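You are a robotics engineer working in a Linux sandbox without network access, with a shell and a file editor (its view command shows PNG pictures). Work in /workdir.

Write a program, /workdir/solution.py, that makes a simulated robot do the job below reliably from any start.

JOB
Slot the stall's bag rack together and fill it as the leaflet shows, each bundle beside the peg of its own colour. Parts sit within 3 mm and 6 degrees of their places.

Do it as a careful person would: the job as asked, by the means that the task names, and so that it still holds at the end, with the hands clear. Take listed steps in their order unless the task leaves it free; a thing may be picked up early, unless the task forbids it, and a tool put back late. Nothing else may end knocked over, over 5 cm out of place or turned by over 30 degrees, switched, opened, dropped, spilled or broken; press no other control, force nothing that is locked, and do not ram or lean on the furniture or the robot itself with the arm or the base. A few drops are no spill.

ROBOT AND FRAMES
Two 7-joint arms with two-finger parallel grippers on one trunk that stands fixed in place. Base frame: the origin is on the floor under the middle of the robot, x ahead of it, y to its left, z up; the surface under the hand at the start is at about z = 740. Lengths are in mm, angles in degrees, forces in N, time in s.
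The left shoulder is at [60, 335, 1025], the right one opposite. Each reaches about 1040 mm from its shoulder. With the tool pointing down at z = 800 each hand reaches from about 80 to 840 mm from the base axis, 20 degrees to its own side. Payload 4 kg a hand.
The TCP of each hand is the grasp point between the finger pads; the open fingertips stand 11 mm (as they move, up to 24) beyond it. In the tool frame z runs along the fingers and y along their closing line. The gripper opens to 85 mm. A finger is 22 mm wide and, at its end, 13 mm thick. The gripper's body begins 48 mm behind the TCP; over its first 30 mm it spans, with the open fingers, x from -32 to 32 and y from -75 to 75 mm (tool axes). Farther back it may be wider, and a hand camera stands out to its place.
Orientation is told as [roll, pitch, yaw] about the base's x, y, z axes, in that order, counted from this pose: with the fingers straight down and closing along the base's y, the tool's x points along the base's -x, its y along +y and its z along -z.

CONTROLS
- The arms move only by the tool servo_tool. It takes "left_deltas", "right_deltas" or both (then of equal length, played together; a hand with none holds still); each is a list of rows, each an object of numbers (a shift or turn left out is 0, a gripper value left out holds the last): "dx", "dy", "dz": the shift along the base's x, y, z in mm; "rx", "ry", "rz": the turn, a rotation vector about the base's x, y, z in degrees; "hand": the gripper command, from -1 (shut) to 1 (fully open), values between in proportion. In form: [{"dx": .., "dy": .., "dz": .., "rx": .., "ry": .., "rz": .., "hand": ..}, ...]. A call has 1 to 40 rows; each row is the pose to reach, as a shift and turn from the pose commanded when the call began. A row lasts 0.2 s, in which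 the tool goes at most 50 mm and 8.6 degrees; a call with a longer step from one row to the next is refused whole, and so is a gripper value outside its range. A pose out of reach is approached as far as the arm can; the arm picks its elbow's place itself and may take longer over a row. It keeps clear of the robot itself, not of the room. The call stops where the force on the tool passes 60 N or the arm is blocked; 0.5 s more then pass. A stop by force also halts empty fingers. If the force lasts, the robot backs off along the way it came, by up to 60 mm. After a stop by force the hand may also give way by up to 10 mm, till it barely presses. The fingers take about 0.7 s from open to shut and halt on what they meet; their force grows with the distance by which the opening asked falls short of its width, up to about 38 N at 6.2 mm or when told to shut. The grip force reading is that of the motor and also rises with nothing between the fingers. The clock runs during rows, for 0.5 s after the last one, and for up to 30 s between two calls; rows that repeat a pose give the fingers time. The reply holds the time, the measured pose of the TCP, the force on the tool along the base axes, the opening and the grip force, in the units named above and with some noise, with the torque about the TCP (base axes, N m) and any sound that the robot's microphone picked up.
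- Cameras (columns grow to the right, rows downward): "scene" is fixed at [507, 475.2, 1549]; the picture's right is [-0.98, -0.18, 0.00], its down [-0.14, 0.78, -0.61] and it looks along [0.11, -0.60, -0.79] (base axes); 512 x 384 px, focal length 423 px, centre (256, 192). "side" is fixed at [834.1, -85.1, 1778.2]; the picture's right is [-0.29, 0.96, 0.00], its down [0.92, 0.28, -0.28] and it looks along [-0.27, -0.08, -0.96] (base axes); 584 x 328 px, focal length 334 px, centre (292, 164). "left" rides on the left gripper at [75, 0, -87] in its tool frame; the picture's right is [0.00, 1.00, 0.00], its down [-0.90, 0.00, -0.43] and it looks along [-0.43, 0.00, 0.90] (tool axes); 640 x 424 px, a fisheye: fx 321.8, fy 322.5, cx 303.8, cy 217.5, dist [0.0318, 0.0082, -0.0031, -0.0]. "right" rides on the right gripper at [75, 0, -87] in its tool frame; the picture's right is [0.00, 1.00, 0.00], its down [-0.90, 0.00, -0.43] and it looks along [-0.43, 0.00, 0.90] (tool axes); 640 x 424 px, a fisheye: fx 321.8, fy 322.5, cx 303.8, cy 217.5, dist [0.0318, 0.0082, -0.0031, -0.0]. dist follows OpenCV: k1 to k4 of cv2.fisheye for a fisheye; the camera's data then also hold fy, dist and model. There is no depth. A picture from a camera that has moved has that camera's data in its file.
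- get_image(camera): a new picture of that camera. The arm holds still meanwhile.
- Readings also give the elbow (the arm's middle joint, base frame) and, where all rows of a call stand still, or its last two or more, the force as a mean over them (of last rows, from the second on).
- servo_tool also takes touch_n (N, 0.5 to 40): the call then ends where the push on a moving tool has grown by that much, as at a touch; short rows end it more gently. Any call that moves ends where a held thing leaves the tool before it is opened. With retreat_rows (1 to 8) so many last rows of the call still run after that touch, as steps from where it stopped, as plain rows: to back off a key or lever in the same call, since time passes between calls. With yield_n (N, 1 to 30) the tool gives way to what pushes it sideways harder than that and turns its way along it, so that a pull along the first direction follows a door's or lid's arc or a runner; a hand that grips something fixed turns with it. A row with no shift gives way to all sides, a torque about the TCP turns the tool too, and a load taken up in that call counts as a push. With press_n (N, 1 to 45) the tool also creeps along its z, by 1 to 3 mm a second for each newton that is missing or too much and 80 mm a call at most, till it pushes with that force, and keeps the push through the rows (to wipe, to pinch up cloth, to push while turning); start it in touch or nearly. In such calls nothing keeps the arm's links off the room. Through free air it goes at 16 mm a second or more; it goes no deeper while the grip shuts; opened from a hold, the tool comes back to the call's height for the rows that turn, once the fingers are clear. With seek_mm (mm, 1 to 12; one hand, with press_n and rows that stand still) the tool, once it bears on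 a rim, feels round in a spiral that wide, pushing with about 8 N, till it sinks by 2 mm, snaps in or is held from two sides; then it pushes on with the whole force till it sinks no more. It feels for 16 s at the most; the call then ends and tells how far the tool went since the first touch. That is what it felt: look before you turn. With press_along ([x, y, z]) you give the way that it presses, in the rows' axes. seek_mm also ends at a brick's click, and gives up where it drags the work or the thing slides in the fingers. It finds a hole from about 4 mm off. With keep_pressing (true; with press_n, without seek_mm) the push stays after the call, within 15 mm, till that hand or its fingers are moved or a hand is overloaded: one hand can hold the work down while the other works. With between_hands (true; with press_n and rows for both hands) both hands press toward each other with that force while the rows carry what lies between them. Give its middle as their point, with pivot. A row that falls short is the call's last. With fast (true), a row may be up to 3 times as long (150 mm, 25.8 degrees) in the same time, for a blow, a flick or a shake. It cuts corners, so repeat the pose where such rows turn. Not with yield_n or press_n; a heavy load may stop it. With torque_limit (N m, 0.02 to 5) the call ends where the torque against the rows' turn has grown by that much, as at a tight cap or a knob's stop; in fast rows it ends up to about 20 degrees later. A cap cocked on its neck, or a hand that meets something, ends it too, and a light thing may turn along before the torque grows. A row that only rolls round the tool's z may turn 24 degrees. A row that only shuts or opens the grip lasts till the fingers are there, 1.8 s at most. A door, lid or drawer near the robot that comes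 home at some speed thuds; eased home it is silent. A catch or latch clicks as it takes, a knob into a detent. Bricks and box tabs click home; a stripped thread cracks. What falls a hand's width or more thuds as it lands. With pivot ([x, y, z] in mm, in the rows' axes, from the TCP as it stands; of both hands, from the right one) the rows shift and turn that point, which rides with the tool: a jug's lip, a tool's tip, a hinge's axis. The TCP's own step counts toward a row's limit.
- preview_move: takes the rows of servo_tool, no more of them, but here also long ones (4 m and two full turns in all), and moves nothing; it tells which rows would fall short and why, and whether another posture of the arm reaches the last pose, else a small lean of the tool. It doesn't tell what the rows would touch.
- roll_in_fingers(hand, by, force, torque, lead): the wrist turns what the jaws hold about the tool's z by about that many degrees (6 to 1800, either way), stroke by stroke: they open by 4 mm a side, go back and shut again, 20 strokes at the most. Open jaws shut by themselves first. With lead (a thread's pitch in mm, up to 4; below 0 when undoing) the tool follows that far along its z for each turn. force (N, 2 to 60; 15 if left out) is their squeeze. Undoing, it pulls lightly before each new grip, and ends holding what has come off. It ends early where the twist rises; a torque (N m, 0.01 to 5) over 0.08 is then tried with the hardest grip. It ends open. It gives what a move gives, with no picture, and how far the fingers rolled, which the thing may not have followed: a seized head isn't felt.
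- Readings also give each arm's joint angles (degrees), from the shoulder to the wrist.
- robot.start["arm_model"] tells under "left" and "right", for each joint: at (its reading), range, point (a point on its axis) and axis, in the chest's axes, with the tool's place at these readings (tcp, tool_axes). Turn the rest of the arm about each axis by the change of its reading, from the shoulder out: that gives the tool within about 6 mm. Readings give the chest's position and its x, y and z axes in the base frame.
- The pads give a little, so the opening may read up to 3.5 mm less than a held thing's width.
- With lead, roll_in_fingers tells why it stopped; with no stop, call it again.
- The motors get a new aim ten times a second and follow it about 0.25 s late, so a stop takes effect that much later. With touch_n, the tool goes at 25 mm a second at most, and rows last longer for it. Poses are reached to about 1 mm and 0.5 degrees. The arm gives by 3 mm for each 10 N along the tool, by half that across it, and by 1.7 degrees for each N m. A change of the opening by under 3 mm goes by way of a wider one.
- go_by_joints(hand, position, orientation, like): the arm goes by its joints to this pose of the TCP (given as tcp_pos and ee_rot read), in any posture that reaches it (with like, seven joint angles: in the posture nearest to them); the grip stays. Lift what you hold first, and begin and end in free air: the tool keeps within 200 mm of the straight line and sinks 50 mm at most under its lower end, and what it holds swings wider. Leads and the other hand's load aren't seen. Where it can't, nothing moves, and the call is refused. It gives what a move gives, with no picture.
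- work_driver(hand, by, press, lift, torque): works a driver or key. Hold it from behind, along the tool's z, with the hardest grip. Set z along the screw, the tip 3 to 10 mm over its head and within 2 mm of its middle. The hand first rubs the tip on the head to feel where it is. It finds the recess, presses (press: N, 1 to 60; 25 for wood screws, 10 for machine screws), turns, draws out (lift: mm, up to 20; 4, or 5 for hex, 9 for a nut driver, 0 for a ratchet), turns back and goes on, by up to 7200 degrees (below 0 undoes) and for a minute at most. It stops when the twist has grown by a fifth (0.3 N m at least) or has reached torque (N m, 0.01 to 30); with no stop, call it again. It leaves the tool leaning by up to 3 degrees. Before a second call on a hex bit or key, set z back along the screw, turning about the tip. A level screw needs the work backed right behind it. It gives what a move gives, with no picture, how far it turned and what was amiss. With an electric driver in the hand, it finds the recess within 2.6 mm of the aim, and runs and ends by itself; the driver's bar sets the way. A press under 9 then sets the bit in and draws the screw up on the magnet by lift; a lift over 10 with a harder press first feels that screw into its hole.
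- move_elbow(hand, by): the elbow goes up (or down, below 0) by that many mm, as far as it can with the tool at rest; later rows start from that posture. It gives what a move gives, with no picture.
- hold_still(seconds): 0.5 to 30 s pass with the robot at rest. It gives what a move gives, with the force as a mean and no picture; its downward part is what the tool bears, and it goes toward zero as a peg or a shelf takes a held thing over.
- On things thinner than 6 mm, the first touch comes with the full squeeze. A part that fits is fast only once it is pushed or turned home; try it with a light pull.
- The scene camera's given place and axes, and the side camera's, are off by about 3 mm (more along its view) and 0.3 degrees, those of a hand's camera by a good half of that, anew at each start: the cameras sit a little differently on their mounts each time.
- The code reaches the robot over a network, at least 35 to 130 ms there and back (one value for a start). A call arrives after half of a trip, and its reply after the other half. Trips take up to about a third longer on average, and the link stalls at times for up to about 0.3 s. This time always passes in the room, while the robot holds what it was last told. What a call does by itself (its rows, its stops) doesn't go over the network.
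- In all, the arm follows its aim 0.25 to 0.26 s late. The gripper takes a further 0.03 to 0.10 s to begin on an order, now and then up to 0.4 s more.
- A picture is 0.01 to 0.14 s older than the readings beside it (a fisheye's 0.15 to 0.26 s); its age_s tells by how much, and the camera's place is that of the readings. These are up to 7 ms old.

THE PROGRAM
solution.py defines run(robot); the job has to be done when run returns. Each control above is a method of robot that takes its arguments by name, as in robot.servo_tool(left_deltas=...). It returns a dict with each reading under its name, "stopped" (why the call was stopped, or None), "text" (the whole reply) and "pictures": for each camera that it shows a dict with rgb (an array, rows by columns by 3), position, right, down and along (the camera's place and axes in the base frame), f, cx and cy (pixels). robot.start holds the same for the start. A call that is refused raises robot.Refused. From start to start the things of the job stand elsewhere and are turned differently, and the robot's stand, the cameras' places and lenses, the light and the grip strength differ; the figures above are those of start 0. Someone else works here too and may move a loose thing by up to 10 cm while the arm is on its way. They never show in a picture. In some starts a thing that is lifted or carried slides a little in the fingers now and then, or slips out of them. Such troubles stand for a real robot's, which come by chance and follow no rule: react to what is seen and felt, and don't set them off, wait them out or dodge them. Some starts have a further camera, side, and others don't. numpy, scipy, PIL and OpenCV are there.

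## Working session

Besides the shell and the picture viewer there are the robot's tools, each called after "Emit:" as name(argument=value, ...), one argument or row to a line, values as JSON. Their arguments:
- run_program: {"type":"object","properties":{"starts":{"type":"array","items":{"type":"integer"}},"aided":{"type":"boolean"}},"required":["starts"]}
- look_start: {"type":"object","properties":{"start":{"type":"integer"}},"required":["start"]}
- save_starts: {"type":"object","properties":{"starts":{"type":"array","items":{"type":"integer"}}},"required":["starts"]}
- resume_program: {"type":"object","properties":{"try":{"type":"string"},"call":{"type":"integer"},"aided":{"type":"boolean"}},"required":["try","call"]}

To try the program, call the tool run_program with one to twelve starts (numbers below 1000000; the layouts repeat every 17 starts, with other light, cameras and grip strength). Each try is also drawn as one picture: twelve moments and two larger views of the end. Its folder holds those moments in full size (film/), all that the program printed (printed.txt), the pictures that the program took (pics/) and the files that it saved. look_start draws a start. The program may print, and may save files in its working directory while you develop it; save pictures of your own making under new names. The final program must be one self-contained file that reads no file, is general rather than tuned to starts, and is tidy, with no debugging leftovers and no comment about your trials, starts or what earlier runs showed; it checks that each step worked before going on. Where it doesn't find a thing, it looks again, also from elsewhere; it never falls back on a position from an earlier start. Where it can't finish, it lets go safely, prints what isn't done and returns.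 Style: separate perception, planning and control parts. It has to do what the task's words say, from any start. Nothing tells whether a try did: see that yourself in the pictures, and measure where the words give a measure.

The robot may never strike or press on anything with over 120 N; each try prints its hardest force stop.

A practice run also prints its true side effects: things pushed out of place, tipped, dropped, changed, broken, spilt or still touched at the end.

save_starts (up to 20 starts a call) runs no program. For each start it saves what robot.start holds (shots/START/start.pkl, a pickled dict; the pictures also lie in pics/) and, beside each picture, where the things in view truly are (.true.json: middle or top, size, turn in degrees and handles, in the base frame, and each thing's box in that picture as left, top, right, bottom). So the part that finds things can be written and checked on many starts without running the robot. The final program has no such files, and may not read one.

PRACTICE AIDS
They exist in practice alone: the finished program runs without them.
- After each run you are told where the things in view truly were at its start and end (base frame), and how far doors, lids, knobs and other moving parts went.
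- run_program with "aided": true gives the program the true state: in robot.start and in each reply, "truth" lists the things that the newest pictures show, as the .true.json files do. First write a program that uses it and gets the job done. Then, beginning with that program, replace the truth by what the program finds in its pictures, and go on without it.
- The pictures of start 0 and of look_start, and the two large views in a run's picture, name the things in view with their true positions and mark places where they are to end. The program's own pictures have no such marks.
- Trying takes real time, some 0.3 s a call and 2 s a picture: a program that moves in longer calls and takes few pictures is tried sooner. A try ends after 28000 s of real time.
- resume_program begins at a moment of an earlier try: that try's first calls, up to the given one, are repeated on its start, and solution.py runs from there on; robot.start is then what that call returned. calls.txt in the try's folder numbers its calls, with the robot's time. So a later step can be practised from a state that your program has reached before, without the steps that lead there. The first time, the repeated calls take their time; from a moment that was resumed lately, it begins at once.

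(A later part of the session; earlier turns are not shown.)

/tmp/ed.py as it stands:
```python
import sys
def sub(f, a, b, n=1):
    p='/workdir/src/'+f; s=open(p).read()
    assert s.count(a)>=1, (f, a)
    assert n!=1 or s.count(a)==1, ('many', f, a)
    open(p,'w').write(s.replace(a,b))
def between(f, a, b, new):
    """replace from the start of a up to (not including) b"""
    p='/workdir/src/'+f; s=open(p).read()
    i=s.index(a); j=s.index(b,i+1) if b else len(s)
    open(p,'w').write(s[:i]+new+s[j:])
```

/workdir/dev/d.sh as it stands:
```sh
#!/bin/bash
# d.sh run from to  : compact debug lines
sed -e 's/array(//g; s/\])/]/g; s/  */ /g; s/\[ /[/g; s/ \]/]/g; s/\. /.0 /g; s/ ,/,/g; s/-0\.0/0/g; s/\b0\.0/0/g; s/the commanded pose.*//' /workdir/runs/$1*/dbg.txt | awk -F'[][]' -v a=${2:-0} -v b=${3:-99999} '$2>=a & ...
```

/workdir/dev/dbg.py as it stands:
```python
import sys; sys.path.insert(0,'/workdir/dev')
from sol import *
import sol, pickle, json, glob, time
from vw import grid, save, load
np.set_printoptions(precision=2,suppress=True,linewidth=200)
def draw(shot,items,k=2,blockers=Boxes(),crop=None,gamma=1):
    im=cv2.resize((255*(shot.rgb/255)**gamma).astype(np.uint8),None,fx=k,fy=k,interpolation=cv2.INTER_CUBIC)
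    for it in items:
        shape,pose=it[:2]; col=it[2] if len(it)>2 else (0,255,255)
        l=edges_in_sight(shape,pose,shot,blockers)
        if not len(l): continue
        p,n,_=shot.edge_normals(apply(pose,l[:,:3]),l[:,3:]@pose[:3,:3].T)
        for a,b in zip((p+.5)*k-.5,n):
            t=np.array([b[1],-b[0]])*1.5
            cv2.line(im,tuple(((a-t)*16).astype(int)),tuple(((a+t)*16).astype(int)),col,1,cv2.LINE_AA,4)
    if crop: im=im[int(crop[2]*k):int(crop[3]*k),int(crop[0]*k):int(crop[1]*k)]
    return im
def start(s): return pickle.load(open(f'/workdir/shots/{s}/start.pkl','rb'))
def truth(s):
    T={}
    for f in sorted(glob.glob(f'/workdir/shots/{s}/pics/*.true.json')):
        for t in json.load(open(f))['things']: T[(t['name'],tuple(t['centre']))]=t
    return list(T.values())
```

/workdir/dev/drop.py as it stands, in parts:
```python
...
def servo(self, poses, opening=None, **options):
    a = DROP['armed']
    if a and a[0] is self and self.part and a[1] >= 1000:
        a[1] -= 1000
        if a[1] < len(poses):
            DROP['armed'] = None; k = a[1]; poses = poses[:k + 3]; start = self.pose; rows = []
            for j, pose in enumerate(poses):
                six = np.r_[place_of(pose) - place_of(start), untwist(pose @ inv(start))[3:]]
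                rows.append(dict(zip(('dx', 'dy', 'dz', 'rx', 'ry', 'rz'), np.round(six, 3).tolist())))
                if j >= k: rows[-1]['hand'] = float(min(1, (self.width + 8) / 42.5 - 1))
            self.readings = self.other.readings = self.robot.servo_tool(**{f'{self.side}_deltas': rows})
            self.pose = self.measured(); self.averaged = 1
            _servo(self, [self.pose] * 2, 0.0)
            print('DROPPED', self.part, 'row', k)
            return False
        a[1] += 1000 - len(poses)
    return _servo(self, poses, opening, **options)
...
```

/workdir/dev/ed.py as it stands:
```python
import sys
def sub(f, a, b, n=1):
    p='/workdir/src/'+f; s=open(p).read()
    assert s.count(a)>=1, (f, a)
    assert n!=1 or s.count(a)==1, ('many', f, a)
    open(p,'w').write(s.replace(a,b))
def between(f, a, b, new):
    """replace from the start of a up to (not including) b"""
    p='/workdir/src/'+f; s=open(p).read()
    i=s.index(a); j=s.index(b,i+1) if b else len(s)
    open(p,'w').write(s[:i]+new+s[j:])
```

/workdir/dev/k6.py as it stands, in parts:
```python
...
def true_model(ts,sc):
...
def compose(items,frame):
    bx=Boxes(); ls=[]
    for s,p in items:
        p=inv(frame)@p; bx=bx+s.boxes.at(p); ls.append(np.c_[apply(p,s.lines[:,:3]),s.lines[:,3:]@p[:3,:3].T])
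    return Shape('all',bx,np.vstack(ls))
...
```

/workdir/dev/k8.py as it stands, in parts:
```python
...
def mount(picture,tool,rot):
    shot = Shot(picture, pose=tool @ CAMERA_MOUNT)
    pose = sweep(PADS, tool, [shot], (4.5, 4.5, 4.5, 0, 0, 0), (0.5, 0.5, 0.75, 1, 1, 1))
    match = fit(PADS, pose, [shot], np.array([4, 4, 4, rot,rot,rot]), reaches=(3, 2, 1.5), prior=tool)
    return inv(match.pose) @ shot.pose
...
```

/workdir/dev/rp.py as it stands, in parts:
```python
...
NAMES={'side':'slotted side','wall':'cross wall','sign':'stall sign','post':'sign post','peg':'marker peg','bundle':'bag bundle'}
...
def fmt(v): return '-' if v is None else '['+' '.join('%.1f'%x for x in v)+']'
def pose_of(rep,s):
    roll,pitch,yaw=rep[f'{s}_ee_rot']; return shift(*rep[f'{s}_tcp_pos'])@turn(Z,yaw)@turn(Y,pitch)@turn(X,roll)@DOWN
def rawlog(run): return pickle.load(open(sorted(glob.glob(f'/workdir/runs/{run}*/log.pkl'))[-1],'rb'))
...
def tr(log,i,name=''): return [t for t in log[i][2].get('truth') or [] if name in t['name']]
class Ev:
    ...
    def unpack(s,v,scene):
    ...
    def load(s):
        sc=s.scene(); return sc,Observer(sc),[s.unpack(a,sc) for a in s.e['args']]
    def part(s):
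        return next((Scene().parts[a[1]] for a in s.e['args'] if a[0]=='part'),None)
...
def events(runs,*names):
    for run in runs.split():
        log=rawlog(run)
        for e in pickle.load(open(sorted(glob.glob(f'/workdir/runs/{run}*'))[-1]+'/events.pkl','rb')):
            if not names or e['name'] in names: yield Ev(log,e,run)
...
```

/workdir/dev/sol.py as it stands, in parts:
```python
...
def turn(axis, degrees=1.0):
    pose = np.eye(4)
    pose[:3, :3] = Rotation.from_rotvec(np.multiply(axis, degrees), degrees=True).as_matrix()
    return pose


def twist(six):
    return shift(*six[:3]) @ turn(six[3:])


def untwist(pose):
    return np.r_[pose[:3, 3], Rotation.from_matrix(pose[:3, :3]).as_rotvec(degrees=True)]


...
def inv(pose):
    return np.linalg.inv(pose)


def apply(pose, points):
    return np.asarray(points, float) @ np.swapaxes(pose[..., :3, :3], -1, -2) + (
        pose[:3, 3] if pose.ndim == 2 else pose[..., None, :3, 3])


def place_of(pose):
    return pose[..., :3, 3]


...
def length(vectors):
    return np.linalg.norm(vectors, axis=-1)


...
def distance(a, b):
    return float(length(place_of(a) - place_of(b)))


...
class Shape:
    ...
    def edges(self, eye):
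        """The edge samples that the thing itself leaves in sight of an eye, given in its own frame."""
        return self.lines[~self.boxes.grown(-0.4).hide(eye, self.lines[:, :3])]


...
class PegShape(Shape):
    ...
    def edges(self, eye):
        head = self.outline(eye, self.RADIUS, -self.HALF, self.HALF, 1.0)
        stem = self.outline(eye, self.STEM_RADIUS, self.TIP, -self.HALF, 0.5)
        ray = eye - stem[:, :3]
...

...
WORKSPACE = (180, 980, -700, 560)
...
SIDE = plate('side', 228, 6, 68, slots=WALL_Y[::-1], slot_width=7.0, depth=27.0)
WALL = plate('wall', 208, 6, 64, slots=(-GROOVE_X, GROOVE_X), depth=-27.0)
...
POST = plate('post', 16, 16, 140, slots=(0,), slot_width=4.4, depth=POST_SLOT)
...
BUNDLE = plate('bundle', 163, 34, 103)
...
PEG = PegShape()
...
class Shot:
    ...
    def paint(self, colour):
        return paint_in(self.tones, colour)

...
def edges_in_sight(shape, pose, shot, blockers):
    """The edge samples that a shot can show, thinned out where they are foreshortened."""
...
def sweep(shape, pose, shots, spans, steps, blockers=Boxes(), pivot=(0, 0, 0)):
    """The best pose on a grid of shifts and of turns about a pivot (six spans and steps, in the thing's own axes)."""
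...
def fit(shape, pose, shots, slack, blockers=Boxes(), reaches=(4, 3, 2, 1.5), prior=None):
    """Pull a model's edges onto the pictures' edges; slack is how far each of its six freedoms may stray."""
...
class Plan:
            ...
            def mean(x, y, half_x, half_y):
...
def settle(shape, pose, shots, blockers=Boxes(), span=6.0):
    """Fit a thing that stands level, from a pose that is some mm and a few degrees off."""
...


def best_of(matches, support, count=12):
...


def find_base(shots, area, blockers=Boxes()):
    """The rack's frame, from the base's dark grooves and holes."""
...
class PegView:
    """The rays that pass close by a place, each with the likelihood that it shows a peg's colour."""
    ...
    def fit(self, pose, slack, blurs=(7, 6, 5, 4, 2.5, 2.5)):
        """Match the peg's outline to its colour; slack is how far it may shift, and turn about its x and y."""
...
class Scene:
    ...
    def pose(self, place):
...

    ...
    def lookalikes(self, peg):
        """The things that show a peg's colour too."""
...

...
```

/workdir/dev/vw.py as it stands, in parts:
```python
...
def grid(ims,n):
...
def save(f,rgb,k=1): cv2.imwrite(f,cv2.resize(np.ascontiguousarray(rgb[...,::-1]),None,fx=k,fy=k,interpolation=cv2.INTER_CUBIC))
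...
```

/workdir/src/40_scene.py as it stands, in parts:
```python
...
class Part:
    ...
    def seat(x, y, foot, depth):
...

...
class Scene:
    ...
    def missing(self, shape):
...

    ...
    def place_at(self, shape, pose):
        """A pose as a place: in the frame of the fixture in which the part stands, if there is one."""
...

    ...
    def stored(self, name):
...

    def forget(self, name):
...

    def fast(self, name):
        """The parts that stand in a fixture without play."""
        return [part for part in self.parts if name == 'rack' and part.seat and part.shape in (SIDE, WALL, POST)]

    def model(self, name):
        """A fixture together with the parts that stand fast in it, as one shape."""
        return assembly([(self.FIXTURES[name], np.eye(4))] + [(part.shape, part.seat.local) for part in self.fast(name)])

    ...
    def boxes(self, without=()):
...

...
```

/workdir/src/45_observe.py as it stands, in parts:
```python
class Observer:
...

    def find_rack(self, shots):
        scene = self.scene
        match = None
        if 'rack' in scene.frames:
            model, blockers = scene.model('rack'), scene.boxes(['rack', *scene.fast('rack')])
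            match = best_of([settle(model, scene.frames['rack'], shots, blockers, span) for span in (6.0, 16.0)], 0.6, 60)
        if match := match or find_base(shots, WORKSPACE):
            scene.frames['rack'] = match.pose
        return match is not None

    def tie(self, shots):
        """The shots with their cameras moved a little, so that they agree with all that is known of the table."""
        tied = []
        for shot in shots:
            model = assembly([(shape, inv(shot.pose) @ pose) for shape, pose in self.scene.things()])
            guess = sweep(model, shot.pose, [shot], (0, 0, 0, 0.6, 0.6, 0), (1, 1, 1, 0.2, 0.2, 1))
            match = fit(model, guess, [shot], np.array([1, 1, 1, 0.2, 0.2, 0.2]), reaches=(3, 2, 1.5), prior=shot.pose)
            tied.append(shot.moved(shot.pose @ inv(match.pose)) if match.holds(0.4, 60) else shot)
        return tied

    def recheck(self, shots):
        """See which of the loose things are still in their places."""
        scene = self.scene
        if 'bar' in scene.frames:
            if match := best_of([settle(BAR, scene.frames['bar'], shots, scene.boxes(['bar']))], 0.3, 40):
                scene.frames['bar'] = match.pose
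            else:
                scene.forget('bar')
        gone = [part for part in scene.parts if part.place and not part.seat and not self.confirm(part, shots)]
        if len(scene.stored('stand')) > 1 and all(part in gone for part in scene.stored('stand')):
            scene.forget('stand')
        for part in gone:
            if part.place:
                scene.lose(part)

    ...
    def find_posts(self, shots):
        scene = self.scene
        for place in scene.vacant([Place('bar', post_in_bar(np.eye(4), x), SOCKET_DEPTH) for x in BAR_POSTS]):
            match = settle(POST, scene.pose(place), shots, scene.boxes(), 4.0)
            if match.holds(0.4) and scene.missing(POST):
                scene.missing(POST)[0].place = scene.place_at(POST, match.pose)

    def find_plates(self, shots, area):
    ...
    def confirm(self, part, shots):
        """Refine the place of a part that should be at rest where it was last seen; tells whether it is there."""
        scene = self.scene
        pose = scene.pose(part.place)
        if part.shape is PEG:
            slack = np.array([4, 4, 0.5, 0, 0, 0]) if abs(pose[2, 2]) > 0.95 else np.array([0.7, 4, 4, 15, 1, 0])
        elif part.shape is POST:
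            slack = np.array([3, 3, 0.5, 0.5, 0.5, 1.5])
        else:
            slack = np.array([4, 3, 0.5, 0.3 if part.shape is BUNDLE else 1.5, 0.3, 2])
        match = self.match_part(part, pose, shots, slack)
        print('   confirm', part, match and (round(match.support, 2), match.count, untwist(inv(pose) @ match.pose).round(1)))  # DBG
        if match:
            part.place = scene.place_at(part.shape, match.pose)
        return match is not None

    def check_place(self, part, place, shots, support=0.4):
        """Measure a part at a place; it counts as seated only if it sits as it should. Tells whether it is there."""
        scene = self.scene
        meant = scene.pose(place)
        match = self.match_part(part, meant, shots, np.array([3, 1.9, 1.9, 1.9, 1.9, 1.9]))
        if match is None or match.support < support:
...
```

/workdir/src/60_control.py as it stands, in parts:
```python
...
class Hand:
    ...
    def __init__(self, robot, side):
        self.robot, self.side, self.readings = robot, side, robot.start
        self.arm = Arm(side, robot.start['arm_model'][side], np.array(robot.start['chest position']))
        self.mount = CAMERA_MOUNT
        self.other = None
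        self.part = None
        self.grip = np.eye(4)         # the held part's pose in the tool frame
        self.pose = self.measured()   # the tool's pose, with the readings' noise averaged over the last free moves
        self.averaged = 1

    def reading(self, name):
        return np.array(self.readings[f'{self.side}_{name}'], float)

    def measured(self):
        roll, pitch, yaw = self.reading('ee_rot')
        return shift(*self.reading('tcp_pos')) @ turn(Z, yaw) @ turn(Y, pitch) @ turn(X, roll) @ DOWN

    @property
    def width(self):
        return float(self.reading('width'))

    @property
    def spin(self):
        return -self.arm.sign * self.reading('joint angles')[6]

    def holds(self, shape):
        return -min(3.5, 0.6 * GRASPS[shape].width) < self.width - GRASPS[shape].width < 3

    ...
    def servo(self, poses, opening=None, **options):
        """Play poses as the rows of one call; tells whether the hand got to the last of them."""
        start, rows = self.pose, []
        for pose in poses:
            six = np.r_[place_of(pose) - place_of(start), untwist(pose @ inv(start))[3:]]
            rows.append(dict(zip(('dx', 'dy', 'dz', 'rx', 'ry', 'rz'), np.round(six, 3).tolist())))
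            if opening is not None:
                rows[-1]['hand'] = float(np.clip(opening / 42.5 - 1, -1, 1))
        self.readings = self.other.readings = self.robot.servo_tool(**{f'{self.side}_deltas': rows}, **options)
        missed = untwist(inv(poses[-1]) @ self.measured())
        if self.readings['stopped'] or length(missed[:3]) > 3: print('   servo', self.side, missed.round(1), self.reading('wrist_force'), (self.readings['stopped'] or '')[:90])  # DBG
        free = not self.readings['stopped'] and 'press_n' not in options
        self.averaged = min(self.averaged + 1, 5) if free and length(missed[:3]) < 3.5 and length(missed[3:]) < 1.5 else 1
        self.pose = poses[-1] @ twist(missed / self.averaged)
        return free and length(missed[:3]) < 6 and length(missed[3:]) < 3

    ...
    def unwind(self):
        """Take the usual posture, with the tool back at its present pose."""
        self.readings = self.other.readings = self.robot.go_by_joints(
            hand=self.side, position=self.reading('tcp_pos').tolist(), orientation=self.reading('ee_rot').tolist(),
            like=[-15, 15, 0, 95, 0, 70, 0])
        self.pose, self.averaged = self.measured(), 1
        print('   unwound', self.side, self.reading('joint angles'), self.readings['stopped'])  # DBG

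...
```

```bash
cd /workdir/dev; export OMP_NUM_THREADS=1; PYTHONPATH=. python3 - <<'E'
from ed import *
sub('40_scene.py',"""        return [part for part in self.parts if name == 'rack' and part.seat and part.shape in (SIDE, WALL, POST)]""",
"""        return [part for part in self.stored(name) if part.shape in (SIDE, WALL, POST) and (part.seat or name == 'bar')]""")
sub('40_scene.py',"(part.shape, part.seat.local) for part in self.fast(name)","(part.shape, part.place.local) for part in self.fast(name)")
sub('45_observe.py',"""                scene.missing(POST)[0].place = scene.place_at(POST, match.pose)
""","""                scene.missing(POST)[0].place = place
                self.refit('bar', shots)
""")
between('45_observe.py',"    def find_rack(","    def tie(",'''    def refit(self, name, shots, spans=(6.0,), support=0.3):
        """Fit a fixture near its known pose; tells whether it is there."""
        scene = self.scene
        model, blockers = scene.model(name), scene.boxes([name, *scene.fast(name)])
        if match := best_of([settle(model, scene.frames[name], shots, blockers, span) for span in spans], support, 40):
            scene.frames[name] = match.pose
        return match is not None

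    def find_rack(self, shots):
        if 'rack' in self.scene.frames and self.refit('rack', shots, (6.0, 16.0), 0.6):
            return True
        if match := find_base(shots, WORKSPACE):
            self.scene.frames['rack'] = match.pose
        return match is not None

''')
between('45_observe.py',"        if 'bar' in scene.frames:\n            if match := best_of","        gone = [",'''        if 'bar' in scene.frames and not self.refit('bar', shots):
            scene.forget('bar')
''')
E
python3 build.py; python3 v1.py "015_start47 011_start27 011_start26" & python3 v1.py "010_start13 015_start36 011_start18"; wait; ./d.sh 015_start38 | grep -v -e register -e change -e confirm -e short -e 'in hand' -e home | tail -60
```

```text
010_start13 [] [(2.8, 'stall sign'), (1.8, 'slotted side')] mean 1.2 posts in bar ['[78.0 0.0]', '[130.0 0.0]'] 26
015_start36 [] [(2.6, 'stall sign'), (1.8, 'sign post')] mean 1.3 posts in bar ['[78.0 0.0]', '[130.0 0.0]'] 21
011_start18 [] [(2.5, 'cross wall'), (2.5, 'cross wall')] mean 1.7 posts in bar ['[78.0 -0.0]', '[130.0 -0.0]'] 19
015_start47 [] [(2.4, 'cross wall'), (2.3, 'cross wall')] mean 1.6 posts in bar ['[78.0 0.0]', '[130.0 0.0]'] 26
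011_start27 [] [(2.4, 'stall sign'), (2.3, 'sign post')] mean 1.8 posts in bar ['[78.0 0.0]', '[130.0 -0.0]'] 20
011_start26 [] [(3.6, 'green bag bundle'), (1.7, 'orange bag bundle')] mean 1.1 posts in bar ['[78.0 0.0]', '[130.0 0.0]'] 23
[534] MOVE sign left rack [0 132.0 123.] 5 drop 0 t 1063.0
[537] servo left [0.2 3.1 0.1 0.1 0.1 -0.2] [-0.3 -0.3 0.] 
[542] servo left [0.2 -3.6 0.6 1.3 0 -0.1] [-7.4 0 2.2] 
[543] servo left [0.6 5.1 0.9 -1.3 0.1 0.1] [-0.1 -0.1 -0.3] 
[544] servo right [-0.5 3.3 -0.4 0.1 0 -0.2] [-0.5 0.7 -0.2] 
[545] servo left [-0.8 -0.7 -2.8 -0.2 -0.2 0.2] [0.9 0.1 -1.1] 
[561] verify sign 0.86 205 [-0.5 -0.7 1.4 -1.0 0.1 0.3]
[561] MOVE red bundle right rack [0 72.0 52.] 23 drop 30.0 t 1114.3
[570] DROPPED red bundle row 23
[570] LOST red bundle width 0.4 at [646.0 5.0 974.]
[570] Setback: the red bundle slipped out
[580] servo right [-2.5 -0.8 1.7 0.1 -0.2 0.1] [0.1 0.4 0.] 
[586] servo right [3.0 1.1 2.7 -0.1 -0.1 -0.] [-0.3 0 -0.2] 
[588] servo right [1.8 -3.5 -3.9 -0.1 0.1 0.1] [1.2 0.2 -0.3] 
[593] verify red bundle 0.83 265 [3.2 -1.6 0.2 0.4 0 -0.4]
[593] OFF red bundle [3.2 -1.6 0.2 0.4 0 -0.4]
[593] missing [] ['table', 'rack', 'leaflet', 'bar', 'stand']
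[593] MOVE red bundle left rack [0 72.0 52.] 36 drop 30.0 t 1180.8
[599] width 38.2
[601] Setback: the fingers missed the red bundle
[605] servo left [-0.6 -2.3 2.0 0 0.1 0.] [-0.5 0.2 -0.2] 
[618] servo right [-2.5 -1.0 1.5 -0.1 0.1 0.1] [0 0.3 0.2] 
[625] missing [] ['table', 'rack', 'leaflet', 'bar', 'stand']
[625] MOVE red bundle left rack [0 72.0 52.] 38 drop 18.0 t 1243.8
[634] DROPPED red bundle row 7
[634] LOST red bundle width 0 at [636.0 22.0 1061.]
[634] Setback: the red bundle slipped out
[637] servo left [1.6 -2.0 2.2 0 -0.2 0.2] [-0.2 0.6 0.5] 
[657] missing ['red bundle'] ['table', 'rack', 'leaflet', 'bar', 'stand']
[658] servo left [2.2 3.6 0.9 -0.1 0.1 0.3] [0.7 0.4 0.1] 
[660] servo left [0 -4.9 -2.1 0.1 -0.1 -0.1] [-0.2 0.8 -0.6] 
[668] GIVEN UP red bundle
[668] MOVE green bundle right rack [0 24.0 52.] 19 drop 0 t 1329.8
[673] servo right [0.1 -1.7 -5.0 0.1 -0.1 -0.] [-0.5 -0.8 4.8] 
[673] width 40.1
[675] servo right [-1.0 0.5 4.5 0 0 -0.] [-0.6 0.8 -0.5] 
[675] Setback: the fingers missed the green bundle
[677] servo left [2.9 -4.1 1.6 -0.1 -0.3 -0.2] [-0.5 -0.5 -0.6] 
[679] servo left [2.1 4.3 -0.7 -0.1 0.1 0.3] [-0.1 0.1 0.2] 
[681] servo left [0.5 -4.3 -0.1 0.1 0.3 0.2] [-1.2 0.4 0.3] 
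[687] servo right [1.7 3.2 -0.2 -0.2 0.1 0.2] [-0.3 -0.7 0.5] 
[698] missing [] ['table', 'rack', 'leaflet', 'bar', 'stand']
[698] MOVE green bundle right rack [0 24.0 52.] 20 drop 0 t 1385.8
[699] servo right [-4.9 -2.1 -0.2 0.3 0.2 -0.2] [-0.5 0.5 0.2] 
[702] servo right [4.3 1.1 0.3 -0.2 0 0.1] [0.8 0.6 0.3] 
[703] servo right [0.3 2.7 -6.4 0.2 0.1 0.3] [-1.8 -0.7 6.2] 
[703] width 40.0
[705] servo right [-0.3 -3.5 7.6 -0.1 0 -0.] [1.1 0.6 0.6] 
[705] Setback: the fingers missed the green bundle
[706] servo right [-2.4 2.1 -3.3 -0.1 0 0.] [0.8 0 -0.5] 
[716] servo right [-2.4 -3.2 0.3 0.2 0 0.] [-0.7 0.1 -0.6] 
[730] missing [] ['table', 'rack', 'leaflet', 'bar', 'stand']
[730] MOVE green bundle right rack [0 24.0 52.] 21 drop 0 t 1449.5
[736] servo right [-0.4 -1.4 -5.8 0.2 0 0.2] [-0.7 -1.0 4.2] 
[736] width 40.5
[738] servo right [0.3 1.6 4.9 0.2 0 -0.] [-0.1 -0.5 0.1] 
[738] Setback: the fingers missed the green bundle
[739] servo left [0 3.4 0.1 0 0.2 -0.1] [0.1 -0.8 0.8] 
[740] Not done: ['green bundle', 'purple bundle']
[740] real 2109 cpu 134 calls 741
```

```bash
cd /workdir/dev; export OMP_NUM_THREADS=1; cat > k9.py <<'E'
from rp import *
log=rawlog(sys.argv[1]); a,b=int(sys.argv[2]),int(sys.argv[3]); side=sys.argv[4]
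prev=pose_of(log[0][2],side)
for i,(n,kw,rep) in enumerate(log[1:],1):
    if n=='servo_tool' and f'{side}_deltas' in kw:
        r=kw[f'{side}_deltas'][-1]; now=pose_of(rep,side)
        d=np.array([r['dx'],r['dy'],r['dz']])
        if a<=i<=b: print(i,len(kw[f'{side}_deltas']),'moved-asked',fmt(place_of(now)-place_of(prev)-d),'at',place_of(now).round(),'d',d.round(),'rot',np.round([r['rx'],r['ry'],r['rz']]),fmt(rep[f'{side}_wrist_force']),np.round(rep[f'{side}_joint angles']).astype(int),(rep['stopped'] or '')[:30])
        prev=now
E
python3 k9.py 015_start38 674 712 left;  python3 k9.py 015_start38 684 712 right; python3 - <<'E'
from rp import *
log=rawlog('015_start38'); print(log[679][2]['text'][:900])
E
```

```text
677 19 moved-asked [4.8 -2.7 -1.5] at [512. 259. 988.] d [  78. -198.  -40.] rot [   0.    0. -110.] [-0.5 -0.5 -0.6] [  0  24 -13  88   6  69  76] 
679 8 moved-asked [-4.3 -2.1 0.7] at [683. 260. 991.] d [176.   3.   2.] rot [-0. -0. -0.] [-0.1 0.1 0.2] [  3  49 -11  42   8  90  80] 
681 16 moved-asked [0.5 4.3 0.1] at [648. 246. 990.] d [-36. -18.  -1.] rot [ 0. -0. 90.] [-1.2 0.4 0.3] [11 42  7 55 -4 83 -5] 
683 16 moved-asked [0.7 -1.8 1.4] at [588. 310. 991.] d [-61.  66.  -0.] rot [-0.  0. 90.] [-0.1 -0.6 -0.3] [ 18  34  29  73 -16  78 -80] 
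707 20 moved-asked [0.5 1.0 -0.5] at [529. 274. 990.] d [-60. -37.  -1.] rot [  -0.   -0. -135.] [0.0 0.1 0.0] [ 5 25 -3 85  2 70 37] 
708 9 moved-asked [-0.0 -2.1 -1.1] at [509. 259. 989.] d [-20. -12.  -0.] rot [ -0.  -0. -45.] [0.4 0.0 -0.2] [ -1  24 -14  88   6  69  76] 
710 8 moved-asked [-1.8 1.1 2.5] at [687. 261. 992.] d [180.   1.   0.] rot [-0. -0. -0.] [-0.3 -0.2 1.0] [  2  49 -11  41   9  90  80] 
712 16 moved-asked [2.2 2.3 -1.4] at [649. 243. 990.] d [-40. -20.  -0.] rot [-0.  0. 90.] [0.0 -0.1 0.9] [11 42  6 55 -4 83 -6] 
685 14 moved-asked [2.0 1.9 -2.2] at [590. -46. 989.] d [-270.  237.    9.] rot [ 1. 21.  6.] [0.4 -0.4 -0.1] [  46   47   45   54  -32   89 -101] 
687 11 moved-asked [-4.4 -3.1 0.8] at [ 454. -340.  990.] d [-131. -291.    0.] rot [ 0. -0.  0.] [-0.3 -0.7 0.5] [ 39  20  55 101 -18  68 -69] 
689 7 moved-asked [1.0 -1.5 -2.1] at [ 589. -340.  988.] d [133.   2.  -0.] rot [ 0. -0.  0.] [-0.1 -0.9 0.3] [ 25  37  48  75 -28  80 -68] 
691 7 moved-asked [0.7 1.9 -0.7] at [ 719. -337.  988.] d [129.   1.   1.] rot [-0.  0.  0.] [-1.0 1.0 0.0] [  9  57  44  30 -36  99 -78] 
693 16 moved-asked [0.8 -2.1 1.8] at [ 709. -289.  991.] d [-10.  50.   1.] rot [ 0.  0. 90.] [-0.5 -0.4 0.9] [ 12  54  32  33 -25  96   5] 
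695 16 moved-asked [-0.5 3.5 -1.2] at [ 688. -216.  989.] d [-20.  70.  -0.] rot [ 0.  0. 90.] [0.6 0.7 0.1] [ 15  50  17  39 -13  92  85] 
697 8 moved-asked [-1.6 -2.6 1.1] at [ 507. -219.  990.] d [-180.   -0.    0.] rot [ 0.  0. -0.] [0.4 0.9 -0.5] [26 24 19 88 -8 70 84] 
699 13 moved-asked [-1.3 -4.1 -1.9] at [ 864. -295.  882.] d [ 359.  -72. -107.] rot [ 11. -22.  -3.] [-0.5 0.5 0.2] [  1  65  12  32 -25  63  97] 
701 3 moved-asked [2.1 0.2 1.9] at [ 867. -290.  880.] d [ 1.  5. -3.] rot [-0. -0. -1.] [-0.3 0.3 -1.2] [  2  64  12  34 -25  61  96] 
702 12 moved-asked [0.2 4.0 0.0] at [ 866. -286.  837.] d [ -1.  -0. -44.] rot [0. 0. 0.] [0.8 0.6 0.3] [  2  66  11  38 -25  56  97] 
703 2 moved-asked [0.1 -1.1 6.9] at [ 866. -287.  844.] d [0. 0. 0.] rot [0. 0. 0.] [-1.8 -0.7 6.2] [  2  66  12  37 -25  57  96] 
704 2 moved-asked [0.1 0.1 -0.3] at [ 866. -287.  843.] d [0. 0. 0.] rot [0. 0. 0.] [-0.5 -0.1 0.6] [  2  66  12  37 -25  56  96] 
705 14 moved-asked [-0.4 1.3 -8.1] at [ 866. -285.  885.] d [ 0.  0. 50.] rot [-0.  0.  0.] [1.1 0.6 0.6] [  2  64  12  34 -24  61  95] 
706 5 moved-asked [0.6 -3.1 3.3] at [ 867. -288.  983.] d [-0.  0. 95.] rot [ 0. -0. -0.] [0.8 0.0 -0.5] [  0  66  12  12 -22  80  88] 
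t: 1355.1
left_tcp_pos: [683.4, 259.9, 990.7]
left_ee_rot: [0.1, 0.1, 89.7]
left_wrist_force: [-0.1, 0.1, 0.2]
left_mean force: [0.36, 0.04, 0.07]
left_ft_torque: [0.01, 0.01, 0.02]
left_width: 85.2
left_grip_force: 0.0
left_joint angles: [2.6, 48.9, -10.7, 42.2, 7.9, 89.5, 80.5]
left_elbow: [377.7, 321.1, 1298.6]
right_tcp_pos: [857.1, -284.7, 981.4]
right_ee_rot: [-21.1, -0.2, 84.0]
right_wrist_force: [0.2, 0.8, -0.1]
right_mean force: [0.02, 0.09, -0.02]
right_ft_torque: [0.03, -0.03, 0.0]
right_width: 68.4
right_grip_force: 0.0
right_joint angles: [8.9, 65.6, 43.7, 13.0, -38.8, 83.6, -95.5]
right_elbow: [441.4, -277.4, 1194.5]
left joints allow a turn about the tool's z of: [100.0, -270.0]
chest position: [-0.5, 0.5, 1024.7]
chest axes: [[1.0, 0.0, 0.0], [0.0, 1.0, 0.0], [0.0, 0.0, 1.0]]
```

```bash
cd /workdir/dev; export OMP_NUM_THREADS=1; cat > k10.py <<'E'
from rp import *
for run in sys.argv[1].split():
    log=rawlog(run); out=[]
    for side in ('left','right'):
        prev=pose_of(log[0][2],side); ok=True
        for i,(n,kw,rep) in enumerate(log[1:],1):
            if n=='servo_tool':
                now=pose_of(rep,side)
                if f'{side}_deltas' in kw:
                    r=kw[f'{side}_deltas'][-1]; d=np.array([r['dx'],r['dy'],r['dz']])
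                    free=not rep['stopped'] and 'press_n' not in kw and length(np.array(rep[f'{side}_wrist_force']))<3
                    e=place_of(now)-place_of(prev)-d
                    if free and ok and length(e)<12: out.append((i,length(d),length(e),1))
                    ok=free
                else: out.append((i,0,length(place_of(now)-place_of(prev)),0))
                prev=now
    o=np.array(out); f=lambda m:'%.1f'%np.sqrt(np.mean(o[m,2]**2)) if m.any() else '-'
    print(run,'idle',f(o[:,3]==0),'short',f((o[:,3]==1)&(o[:,1]<10)),'mid',f((o[:,3]==1)&(o[:,1]>10)&(o[:,1]<70)),'long',f((o[:,3]==1)&(o[:,1]>70)),'long by time',[f((o[:,3]==1)&(o[:,1]>70)&(o[:,0]//150==k)) for k in range(5)])
E
python3 k10.py "$(python3 -c "from v1 import *; print(ALL)")" | cut -c5-
```

```text
start0 idle 0.2 short 1.4 mid 1.8 long 1.8 long by time ['1.8', '1.7', '1.9', '1.8', '-']
start12 idle 0.1 short 1.5 mid 1.8 long 2.1 long by time ['1.9', '2.4', '2.2', '2.1', '2.2']
start13 idle 0.1 short 1.5 mid 1.8 long 2.0 long by time ['1.8', '1.9', '2.3', '2.0', '1.9']
start2 idle 0.2 short 1.2 mid 1.7 long 1.8 long by time ['2.0', '1.5', '-', '-', '-']
start3 idle 0.1 short 1.6 mid 1.9 long 2.1 long by time ['2.0', '2.3', '1.9', '2.0', '2.1']
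start5 idle 0.2 short 1.3 mid 1.6 long 1.7 long by time ['1.6', '1.6', '1.7', '1.8', '-']
start18 idle 0.1 short 1.4 mid 2.0 long 2.2 long by time ['2.0', '2.4', '2.1', '-', '-']
start21 idle 0.3 short 1.4 mid 2.8 long 2.0 long by time ['2.0', '-', '-', '-', '-']
start24 idle 0.1 short 1.5 mid 1.6 long 1.6 long by time ['1.6', '1.6', '-', '-', '-']
start25 idle 0.2 short 1.8 mid 2.3 long 2.8 long by time ['2.7', '2.9', '-', '-', '-']
start26 idle 0.2 short 1.7 mid 2.0 long 1.9 long by time ['2.0', '1.6', '-', '-', '-']
start27 idle 0.2 short 1.3 mid 2.1 long 2.4 long by time ['2.2', '2.5', '-', '-', '-']
start28 idle 0.2 short 1.7 mid 2.3 long 2.7 long by time ['2.8', '2.6', '1.9', '-', '-']
start31 idle 0.1 short 1.7 mid 2.0 long 2.1 long by time ['2.2', '2.0', '2.2', '-', '-']
start32 idle 0.2 short 1.7 mid 2.0 long 1.6 long by time ['1.7', '0.9', '-', '-', '-']
start33 idle 0.1 short 1.3 mid 1.9 long 1.9 long by time ['2.0', '1.7', '1.4', '-', '-']
start34 idle 0.1 short 1.6 mid 2.1 long 2.3 long by time ['2.3', '2.2', '2.3', '-', '-']
start36 idle 0.2 short 1.8 mid 2.8 long 3.0 long by time ['3.0', '2.9', '-', '-', '-']
start37 idle 0.2 short 1.4 mid 2.0 long 2.2 long by time ['2.1', '2.2', '2.2', '-', '-']
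start38 idle 0.2 short 1.7 mid 2.8 long 2.8 long by time ['2.5', '2.8', '2.5', '2.5', '3.1']
start39 idle 0.2 short 1.3 mid 2.1 long 2.2 long by time ['2.4', '2.1', '2.2', '2.0', '-']
start44 idle 0.2 short 1.2 mid 1.7 long 1.7 long by time ['1.7', '1.5', '1.9', '1.6', '1.8']
start47 idle 0.1 short 1.4 mid 1.7 long 1.7 long by time ['1.7', '1.7', '1.7', '1.8', '-']
```

```bash
cd /workdir/dev; export OMP_NUM_THREADS=1; cat > k11.py <<'E'
from k6 import *
from k8 import mount
E
sed -i 's/^R={}$/R={}\nif __name__!="__main__": sys.argv=[0,""]/' k8.py; cat > k11.py <<'E'
from k6 import *
runs=sys.argv[1]
from k8 import mount
for ev in events(runs,'find_missing'):
    if ev.i<32:
        log=ev.log; _,ob,args=ev.load(); shots=args[0]; sc=ev.scene('after'); items=true_model(tr(log,0),sc); E={'cmd':[],'read':[],'used':[]}
        for side in ('left','right'):
            p=log[0][2]['pictures'][side]; p=dict(p,rgb=cv2.imdecode(p['rgb'],1)); cmd=pose_of(log[0][2],side); old=mount(p,cmd,.4); C={}
            for i,(n,kw,rep) in enumerate(log[1:32],1):
                if f'{side}_deltas' in kw:
                    r=kw[f'{side}_deltas'][-1]; c=turn([r['rx'],r['ry'],r['rz']])@cmd; c[:3,3]=place_of(cmd)+[r['dx'],r['dy'],r['dz']]; cmd=c
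                C[i]=cmd
            e={k:[] for k in E}
            for s in [s for s in shots if s._i[1]==side]:
                m=compose(items,s.pose); g=sweep(m,s.pose,[s],(0,0,0,1,1,0),(1,1,1,.2,.2,1))
                r=fit(m,g,[s],np.array([3,3,3,.5,.5,.5]),prior=s.pose); true=s.pose@inv(r.pose)@s.pose
                for k,cam in (('cmd',C[s._i[0]]@old),('read',pose_of(log[s._i[0]-1][2],side)@old),('used',s.pose)):
                    e[k].append(apply(true,[0,0,330])-apply(cam,[0,0,330]))
            for k in E: E[k]+=list(np.array(e[k])-np.mean(e[k],0))
        print(ev.run,*[(k,fmt(np.std(v,0))) for k,v in E.items()])
E
python3 k11.py "015_start36 015_start38 015_start47 015_start39"
```

```text
015_start36 ('cmd', '[1.0 1.1 0.8]') ('read', '[0.7 0.9 0.7]') ('used', '[0.9 1.0 0.5]')
015_start38 ('cmd', '[0.7 1.7 0.8]') ('read', '[0.8 1.1 0.7]') ('used', '[0.5 1.5 0.7]')
015_start47 ('cmd', '[0.6 1.3 0.7]') ('read', '[1.0 1.0 0.5]') ('used', '[0.7 1.2 0.6]')
015_start39 ('cmd', '[0.5 1.4 0.7]') ('read', '[0.5 0.9 0.7]') ('used', '[0.4 1.0 0.6]')
```

```bash
cd /workdir/dev; export OMP_NUM_THREADS=1; cat > k12.py <<'E'
from k6 import *
runs=sys.argv[1]
from k8 import mount
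rows=[]
for ev in events(runs,'find_missing'):
    if ev.i<32:
        log=ev.log; _,ob,args=ev.load(); shots=args[0]; sc=ev.scene('after'); items=true_model(tr(log,0),sc)
        for side in ('left','right'):
            p=log[0][2]['pictures'][side]; p=dict(p,rgb=cv2.imdecode(p['rgb'],1)); cmd=pose_of(log[0][2],side); old=mount(p,cmd,.4); C={}
            for i,(n,kw,rep) in enumerate(log[1:32],1):
                if f'{side}_deltas' in kw:
                    r=kw[f'{side}_deltas'][-1]; c=turn([r['rx'],r['ry'],r['rz']])@cmd; c[:3,3]=place_of(cmd)+[r['dx'],r['dy'],r['dz']]; cmd=c
                C[i]=cmd
            e=[]
            for s in [s for s in shots if s._i[1]==side]:
                c=C[s._i[0]]; rd=pose_of(log[s._i[0]-1][2],side); mid=c@twist(.5*untwist(inv(c)@rd))@old
                s.pose=mid; m=compose(items,s.pose); g=sweep(m,s.pose,[s],(0,0,0,1,1,0),(1,1,1,.2,.2,1))
                r=fit(m,g,[s],np.array([6,6,6,1,1,1]),prior=s.pose); true=s.pose@inv(r.pose)@s.pose
                d=untwist(inv(c)@rd); F=lambda cam:apply(inv(c@old),apply(cam,[0,0,330]))-[0,0,330]
                e.append(np.r_[F(true),F(c@twist(d*[1,1,1,0,0,0])@old),F(c@twist(d*[0,0,0,1,1,1])@old),untwist(inv(c@old)@true)[5],untwist(inv(c@old)@rd@old)[5]])
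            rows+=list(np.array(e)-np.mean(e,0))
R=np.array(rows); y=R[:,:3].ravel(); A=np.c_[R[:,3:6].ravel(),R[:,6:9].ravel()]
w=np.linalg.lstsq(A,y,rcond=None)[0]; print(w,y.std(),A.std(0),(y-A@w).std(),'roll',R[:,9]@R[:,10]/(R[:,10]@R[:,10]),R[:,9].std(),R[:,10].std())
E
python3 k12.py "015_start36 015_start38" & python3 k12.py "015_start47 015_start39 015_start44 015_start34 015_start37"; wait
```

```text
[0.73 0.63] 1.015017906710921 [1.06 0.3 ] 0.5904049542560966 roll 0.6586083832968831 0.14512613412003791 0.12807644009754415
[0.64 0.71] 0.8168167585228541 [0.87 0.35] 0.5276799160588643 roll 0.9404709647004456 0.1574576107000387 0.1436511358849989
```

```bash
cd /workdir/dev; export OMP_NUM_THREADS=1; grep -h -B0 'verify.*bundle' ../runs/01*/dbg.txt ../runs/009*/dbg.txt | sed 's/  */ /g' | cut -c1-90 | head -40; grep -h 'OFF' ../runs/01*/dbg.txt | sed 's/  */ /g'; ./d.sh 015_start44 | grep -B12 -A2 'green peg is not' | cut -c1-150
```

```text
[46] verify purple bundle 0.73 184 [-1.2 -1. 0.4 -0. 0.2 0.1]
--
[136] verify red bundle 0.75 61 [-3.2 0.9 -0.8 -0.3 0.6 0.4]
--
[41] verify red bundle 0.82 61 [-1.1 -0.6 -0.7 0.3 1. -0.3]
--
[134] verify red bundle 0.6 202 [ 1. 0.8 0.5 0.7 -0.2 -0.1]
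--
[158] verify red bundle 0.81 199 [-1.2 -0.1 -1.1 -0.9 0.1 0. ]
--
[73] verify orange bundle 0.89 187 [ 0.6 0.7 -1. -0.1 -0.1 0.2]
--
[70] verify red bundle 0.75 182 [-0.3 0.2 1.4 0.3 0.3 -0.1]
--
[593] verify red bundle 0.83 265 [ 3.2 -1.6 0.2 0.4 0. -0.4]
--
[465] verify red bundle 0.63 155 [-1. -0.4 -0.9 -0.5 -0. -0.1]
--
[130] verify red bundle 0.68 185 [ 0.2 0.6 -0.6 0.2 -0.4 0.3]
--
[153] verify red bundle 0.88 189 [ 0.3 -0.5 -0.4 -0.7 0. -0.2]
[728] OFF sign [ 4.7 -0.5 -0.6 -1. 0.2 -0.9]
[792] OFF sign [-3.9 -0.4 -0.1 0.1 -0.1 -0.2]
[228] OFF wall [-3.3 -0.5 -1.4 0.5 -0.3 -0.6]
[52] OFF purple peg [ 0.1 4.7 -0.2 0.5 0.4 -0. ]
[190] OFF red peg [ 0.2 -4.3 -0.6 -1. 0.8 0. ]
[249] OFF red peg [ 2.4 -2.1 -1.7 0.4 0. 0. ]
[47] OFF green peg [ 3.9 1.2 0.4 0.2 0.4 -0. ]
[593] OFF red bundle [ 3.2 -1.6 0.2 0.4 0. -0.4]
[432] confirm post (0.78, 332, [-0.4, 2.3, -0.2, -0.3, 0.1, -0.8])
[432] confirm post (0.73, 331, [0.4, 1.5, -0.4, -0.4, 0.5, 0.3])
[432] confirm sign (0.8, 426, [1.5, 1.5, 1.0, 2.5, 0, -0.2])
[432] confirm red bundle (0.89, 257, [-0.4, -2.3, -0.2, -0.1, 0, -0.2])
[432] confirm green bundle (0.79, 733, [-0.8, 0.9, -0.7, -0.1, -0.1, 0.2])
[432] confirm purple bundle (0.86, 785, [-0.8, 0.7, 0, 0, 0, -0.2])
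[432] confirm orange bundle (0.83, 752, [-1.0, 0.4, -0.3, -0.2, -0.1, -0.2])
[432] missing ['wall'] ['table', 'rack', 'leaflet', 'bar', 'stand']
[446] GIVEN UP wall
[446] MOVE green peg right rack [122.0 24.0 10.] 3 drop 0 t 825.1
[449] confirm green peg (0.97, 38, [0.1, -0.3, -0.1, 0, 0, 0.])
[452] confirm green peg None
[452] Setback: the green peg is not where it was
[475] confirm red peg (0.91, 182, [0.3, 0.3, -0.4, 0, 0, 0.])
[475] confirm purple peg (0.91, 152, [-0.4, 0.6, -0.3, 0, 0, 0.])
```

```bash
cd /workdir/dev; export OMP_NUM_THREADS=1; cat > k13.py <<'E'
from rp import *
ims=[]
for ev in events(sys.argv[1],'confirm'):
    if ev.i in map(int,sys.argv[2:]):
        sc,ob,(part,shots)=ev.load(); pose=sc.pose(part.place); s=shots[0]
        if part.shape is PEG:
            view=PegView(part.colour,place_of(pose),shots,sc.boxes([part]),sc.lookalikes(part)); b=view.fit(pose,np.array([4,4,.5,0,0])); print(b.support,b.count,len(view.paint),view.paint.sum())
        ims.append(draw(s,[(part.shape,pose)],k=1.2,blockers=sc.boxes([part])))
save('../v/a.png',grid(ims,2))
E
python3 k13.py 015_start44 449 452
```

```text
0.9663760943372317 93 836 96.28389810374938
0.33905992138097596 22 725 22.161287657683715
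```

View /workdir/v/a.png

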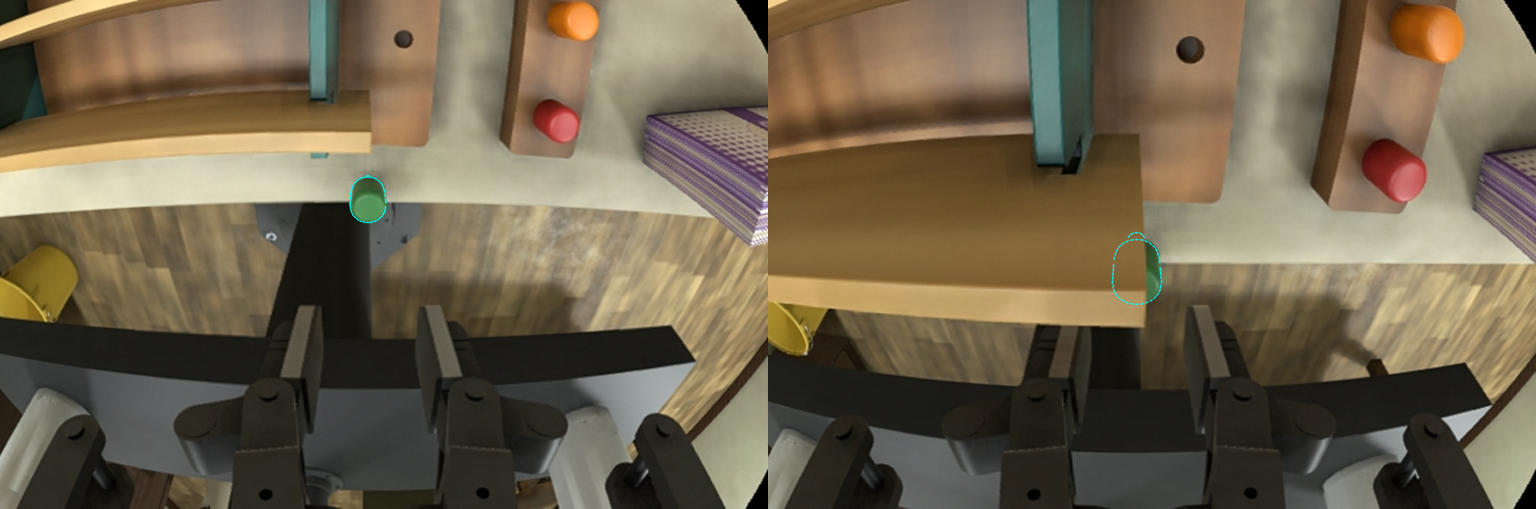

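```bash
cd /workdir/dev; export OMP_NUM_THREADS=1; PYTHONPATH=. python3 - <<'E'
from ed import *
sub('60_control.py',"""        self.pose = self.measured()   # the tool's pose, with the readings' noise averaged over the last free moves
        self.averaged = 1
""","""        self.pose = self.measured()   # the tool's pose, as a blend of what was commanded and what was read
        self.gain = 1.0               # the share of the last reading in that blend
""")
between('60_control.py',"        self.averaged = min(","\n    @property\n    def wound_up",'''        arrived = free and length(missed[:3]) < 7 and length(missed[3:]) < 3
        doubt = self.gain + 0.05 + 1.7 * min(distance(start, poses[-1]) / 80, 1)
        self.gain = doubt / (doubt + 1) if arrived else 1.0
        self.pose = poses[-1] @ twist(self.gain * missed)
        return arrived
''')
sub('60_control.py',"self.pose, self.averaged = self.measured(), 1","self.pose, self.gain = self.measured(), 1.0")
sub('60_control.py',"if self.readings['stopped'] or length(missed[:3]) > 3: print","if self.readings['stopped'] or length(missed[:3]) > 5: print")
sub('45_observe.py',"""        if match:
            part.place = scene.place_at(part.shape, match.pose)
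        return match is not None
""","""        if match:
            part.place = scene.place_at(part.shape, match.pose)
        return match is not None or not self.in_sight(part, pose, shots)

    def in_sight(self, part, pose, shots):
        blockers = self.scene.boxes([part])
        return any(len(edges_in_sight(part.shape, pose, shot, blockers))
                   > 0.35 * len(part.shape.edges(apply(inv(pose), shot.eye))) for shot in shots)
""")
E
sed -i 's/self.averaged = 1/self.gain = 1.0/' drop.py; python3 build.py; cat > q0.py <<'E'
from rp import *
R15='015_start36 015_start37 015_start34 015_start44 015_start39 015_start38'
cases=[]
for ev in events(R15,'find_fallen'):
    part=ev.part(); sc=ev.scene(); shots=ev.e['args'][1][1]
    known=[place_of(sc.pose(p.place)) for p in sc.parts if p.place]
    T={}
    for k in range(ev.i-40,ev.i+1):
        for t in tr(ev.log,k,NAMES[part.shape.name]):
            if k>=shots[0][1][0] and (part.shape is not BUNDLE or part.colour in t['name']) and min(length(np.array(known)-t['centre']))>6: T[tuple(np.round(np.array(t['centre'])/4))]=t
    print(len(cases),ev.run[4:],ev.i,part,len(shots),[(list(map(int,t['centre'])),t.get('yaw'),t['tilt'],t['size']) for t in T.values()]); cases.append(1)
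E
python3 q0.py
```

```text
0 start36 68 side 17 [([560, 122, 780], -90.0, 0, [228.0, 6.0, 68.0])]
1 start36 115 side 17 [([560, 122, 780], -90.0, 0, [228.0, 6.0, 68.0]), ([479, -83, 765], -32.0, 90, [228.0, 6.0, 68.0])]
2 start36 161 wall 17 [([526, 89, 794], -90.0, 0, [208.0, 6.0, 64.0])]
3 start37 116 wall 17 [([549, 311, 783], -90.0, 42, [208.0, 6.0, 64.0])]
4 start34 174 wall 17 [([572, -80, 802], -90.0, 90, [208.0, 6.0, 64.0])]
5 start34 219 wall 17 [([572, -80, 802], -90.0, 90, [208.0, 6.0, 64.0]), ([519, 143, 783], -90.0, 42, [208.0, 6.0, 64.0])]
6 start44 446 wall 17 [([426, 30, 821], -91.0, 0, [208.0, 6.0, 64.0])]
7 start44 625 post 16 [([663, -170, 816], -90.0, 10, [16.0, 16.0, 140.0])]
8 start44 725 post 16 [([569, -113, 796], -102.0, 68, [16.0, 16.0, 140.0]), ([663, -170, 816], -90.0, 10, [16.0, 16.0, 140.0])]
9 start44 768 sign 15 [([663, 167, 764], -71.0, 90, [200.0, 4.0, 70.0])]
10 start39 399 sign 17 [([548, 103, 830], 42.0, 40, [200.0, 4.0, 70.0])]
11 start39 508 green bundle 17 [([550, -110, 797], 9.0, 42, [163.0, 34.0, 103.0])]
12 start39 554 purple bundle 17 [([412, -37, 843], -92.0, 90, [163.0, 34.0, 103.0])]
13 start39 597 orange bundle 17 [([403, -343, 757], -52.0, 90, [163.0, 34.0, 103.0])]
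14 start38 200 purple peg 17 [([620, -269, 749], -2.0, 90, [19.0, 19.0, 34.0])]
15 start38 212 orange bundle 17 [([600, -291, 771], -120.0, 90, [163.0, 34.0, 103.0])]
16 start38 668 red bundle 16 []
```

```bash
cd /workdir/dev; export OMP_NUM_THREADS=1; cat > q1.py <<'E'
from rp import *
R15='015_start36 015_start37 015_start34 015_start44 015_start39 015_start38'
ims=[]
for n,ev in enumerate(events(R15,'find_fallen')):
    sc=ev.scene(); part=ev.part(); shots=ev.e['args'][1][1]
    s=ev.unpack(shots[-2],sc); im=cv2.resize(s.rgb[:330,70:570],(400,264),interpolation=cv2.INTER_AREA); cv2.putText(im,f'{n} {part}',(5,20),0,.7,(255,255,0),2); ims.append(im)
save('../v/a.png',grid(ims[:14]+ims[15:],4))
E
python3 q1.py
```

```text
(no output)
```

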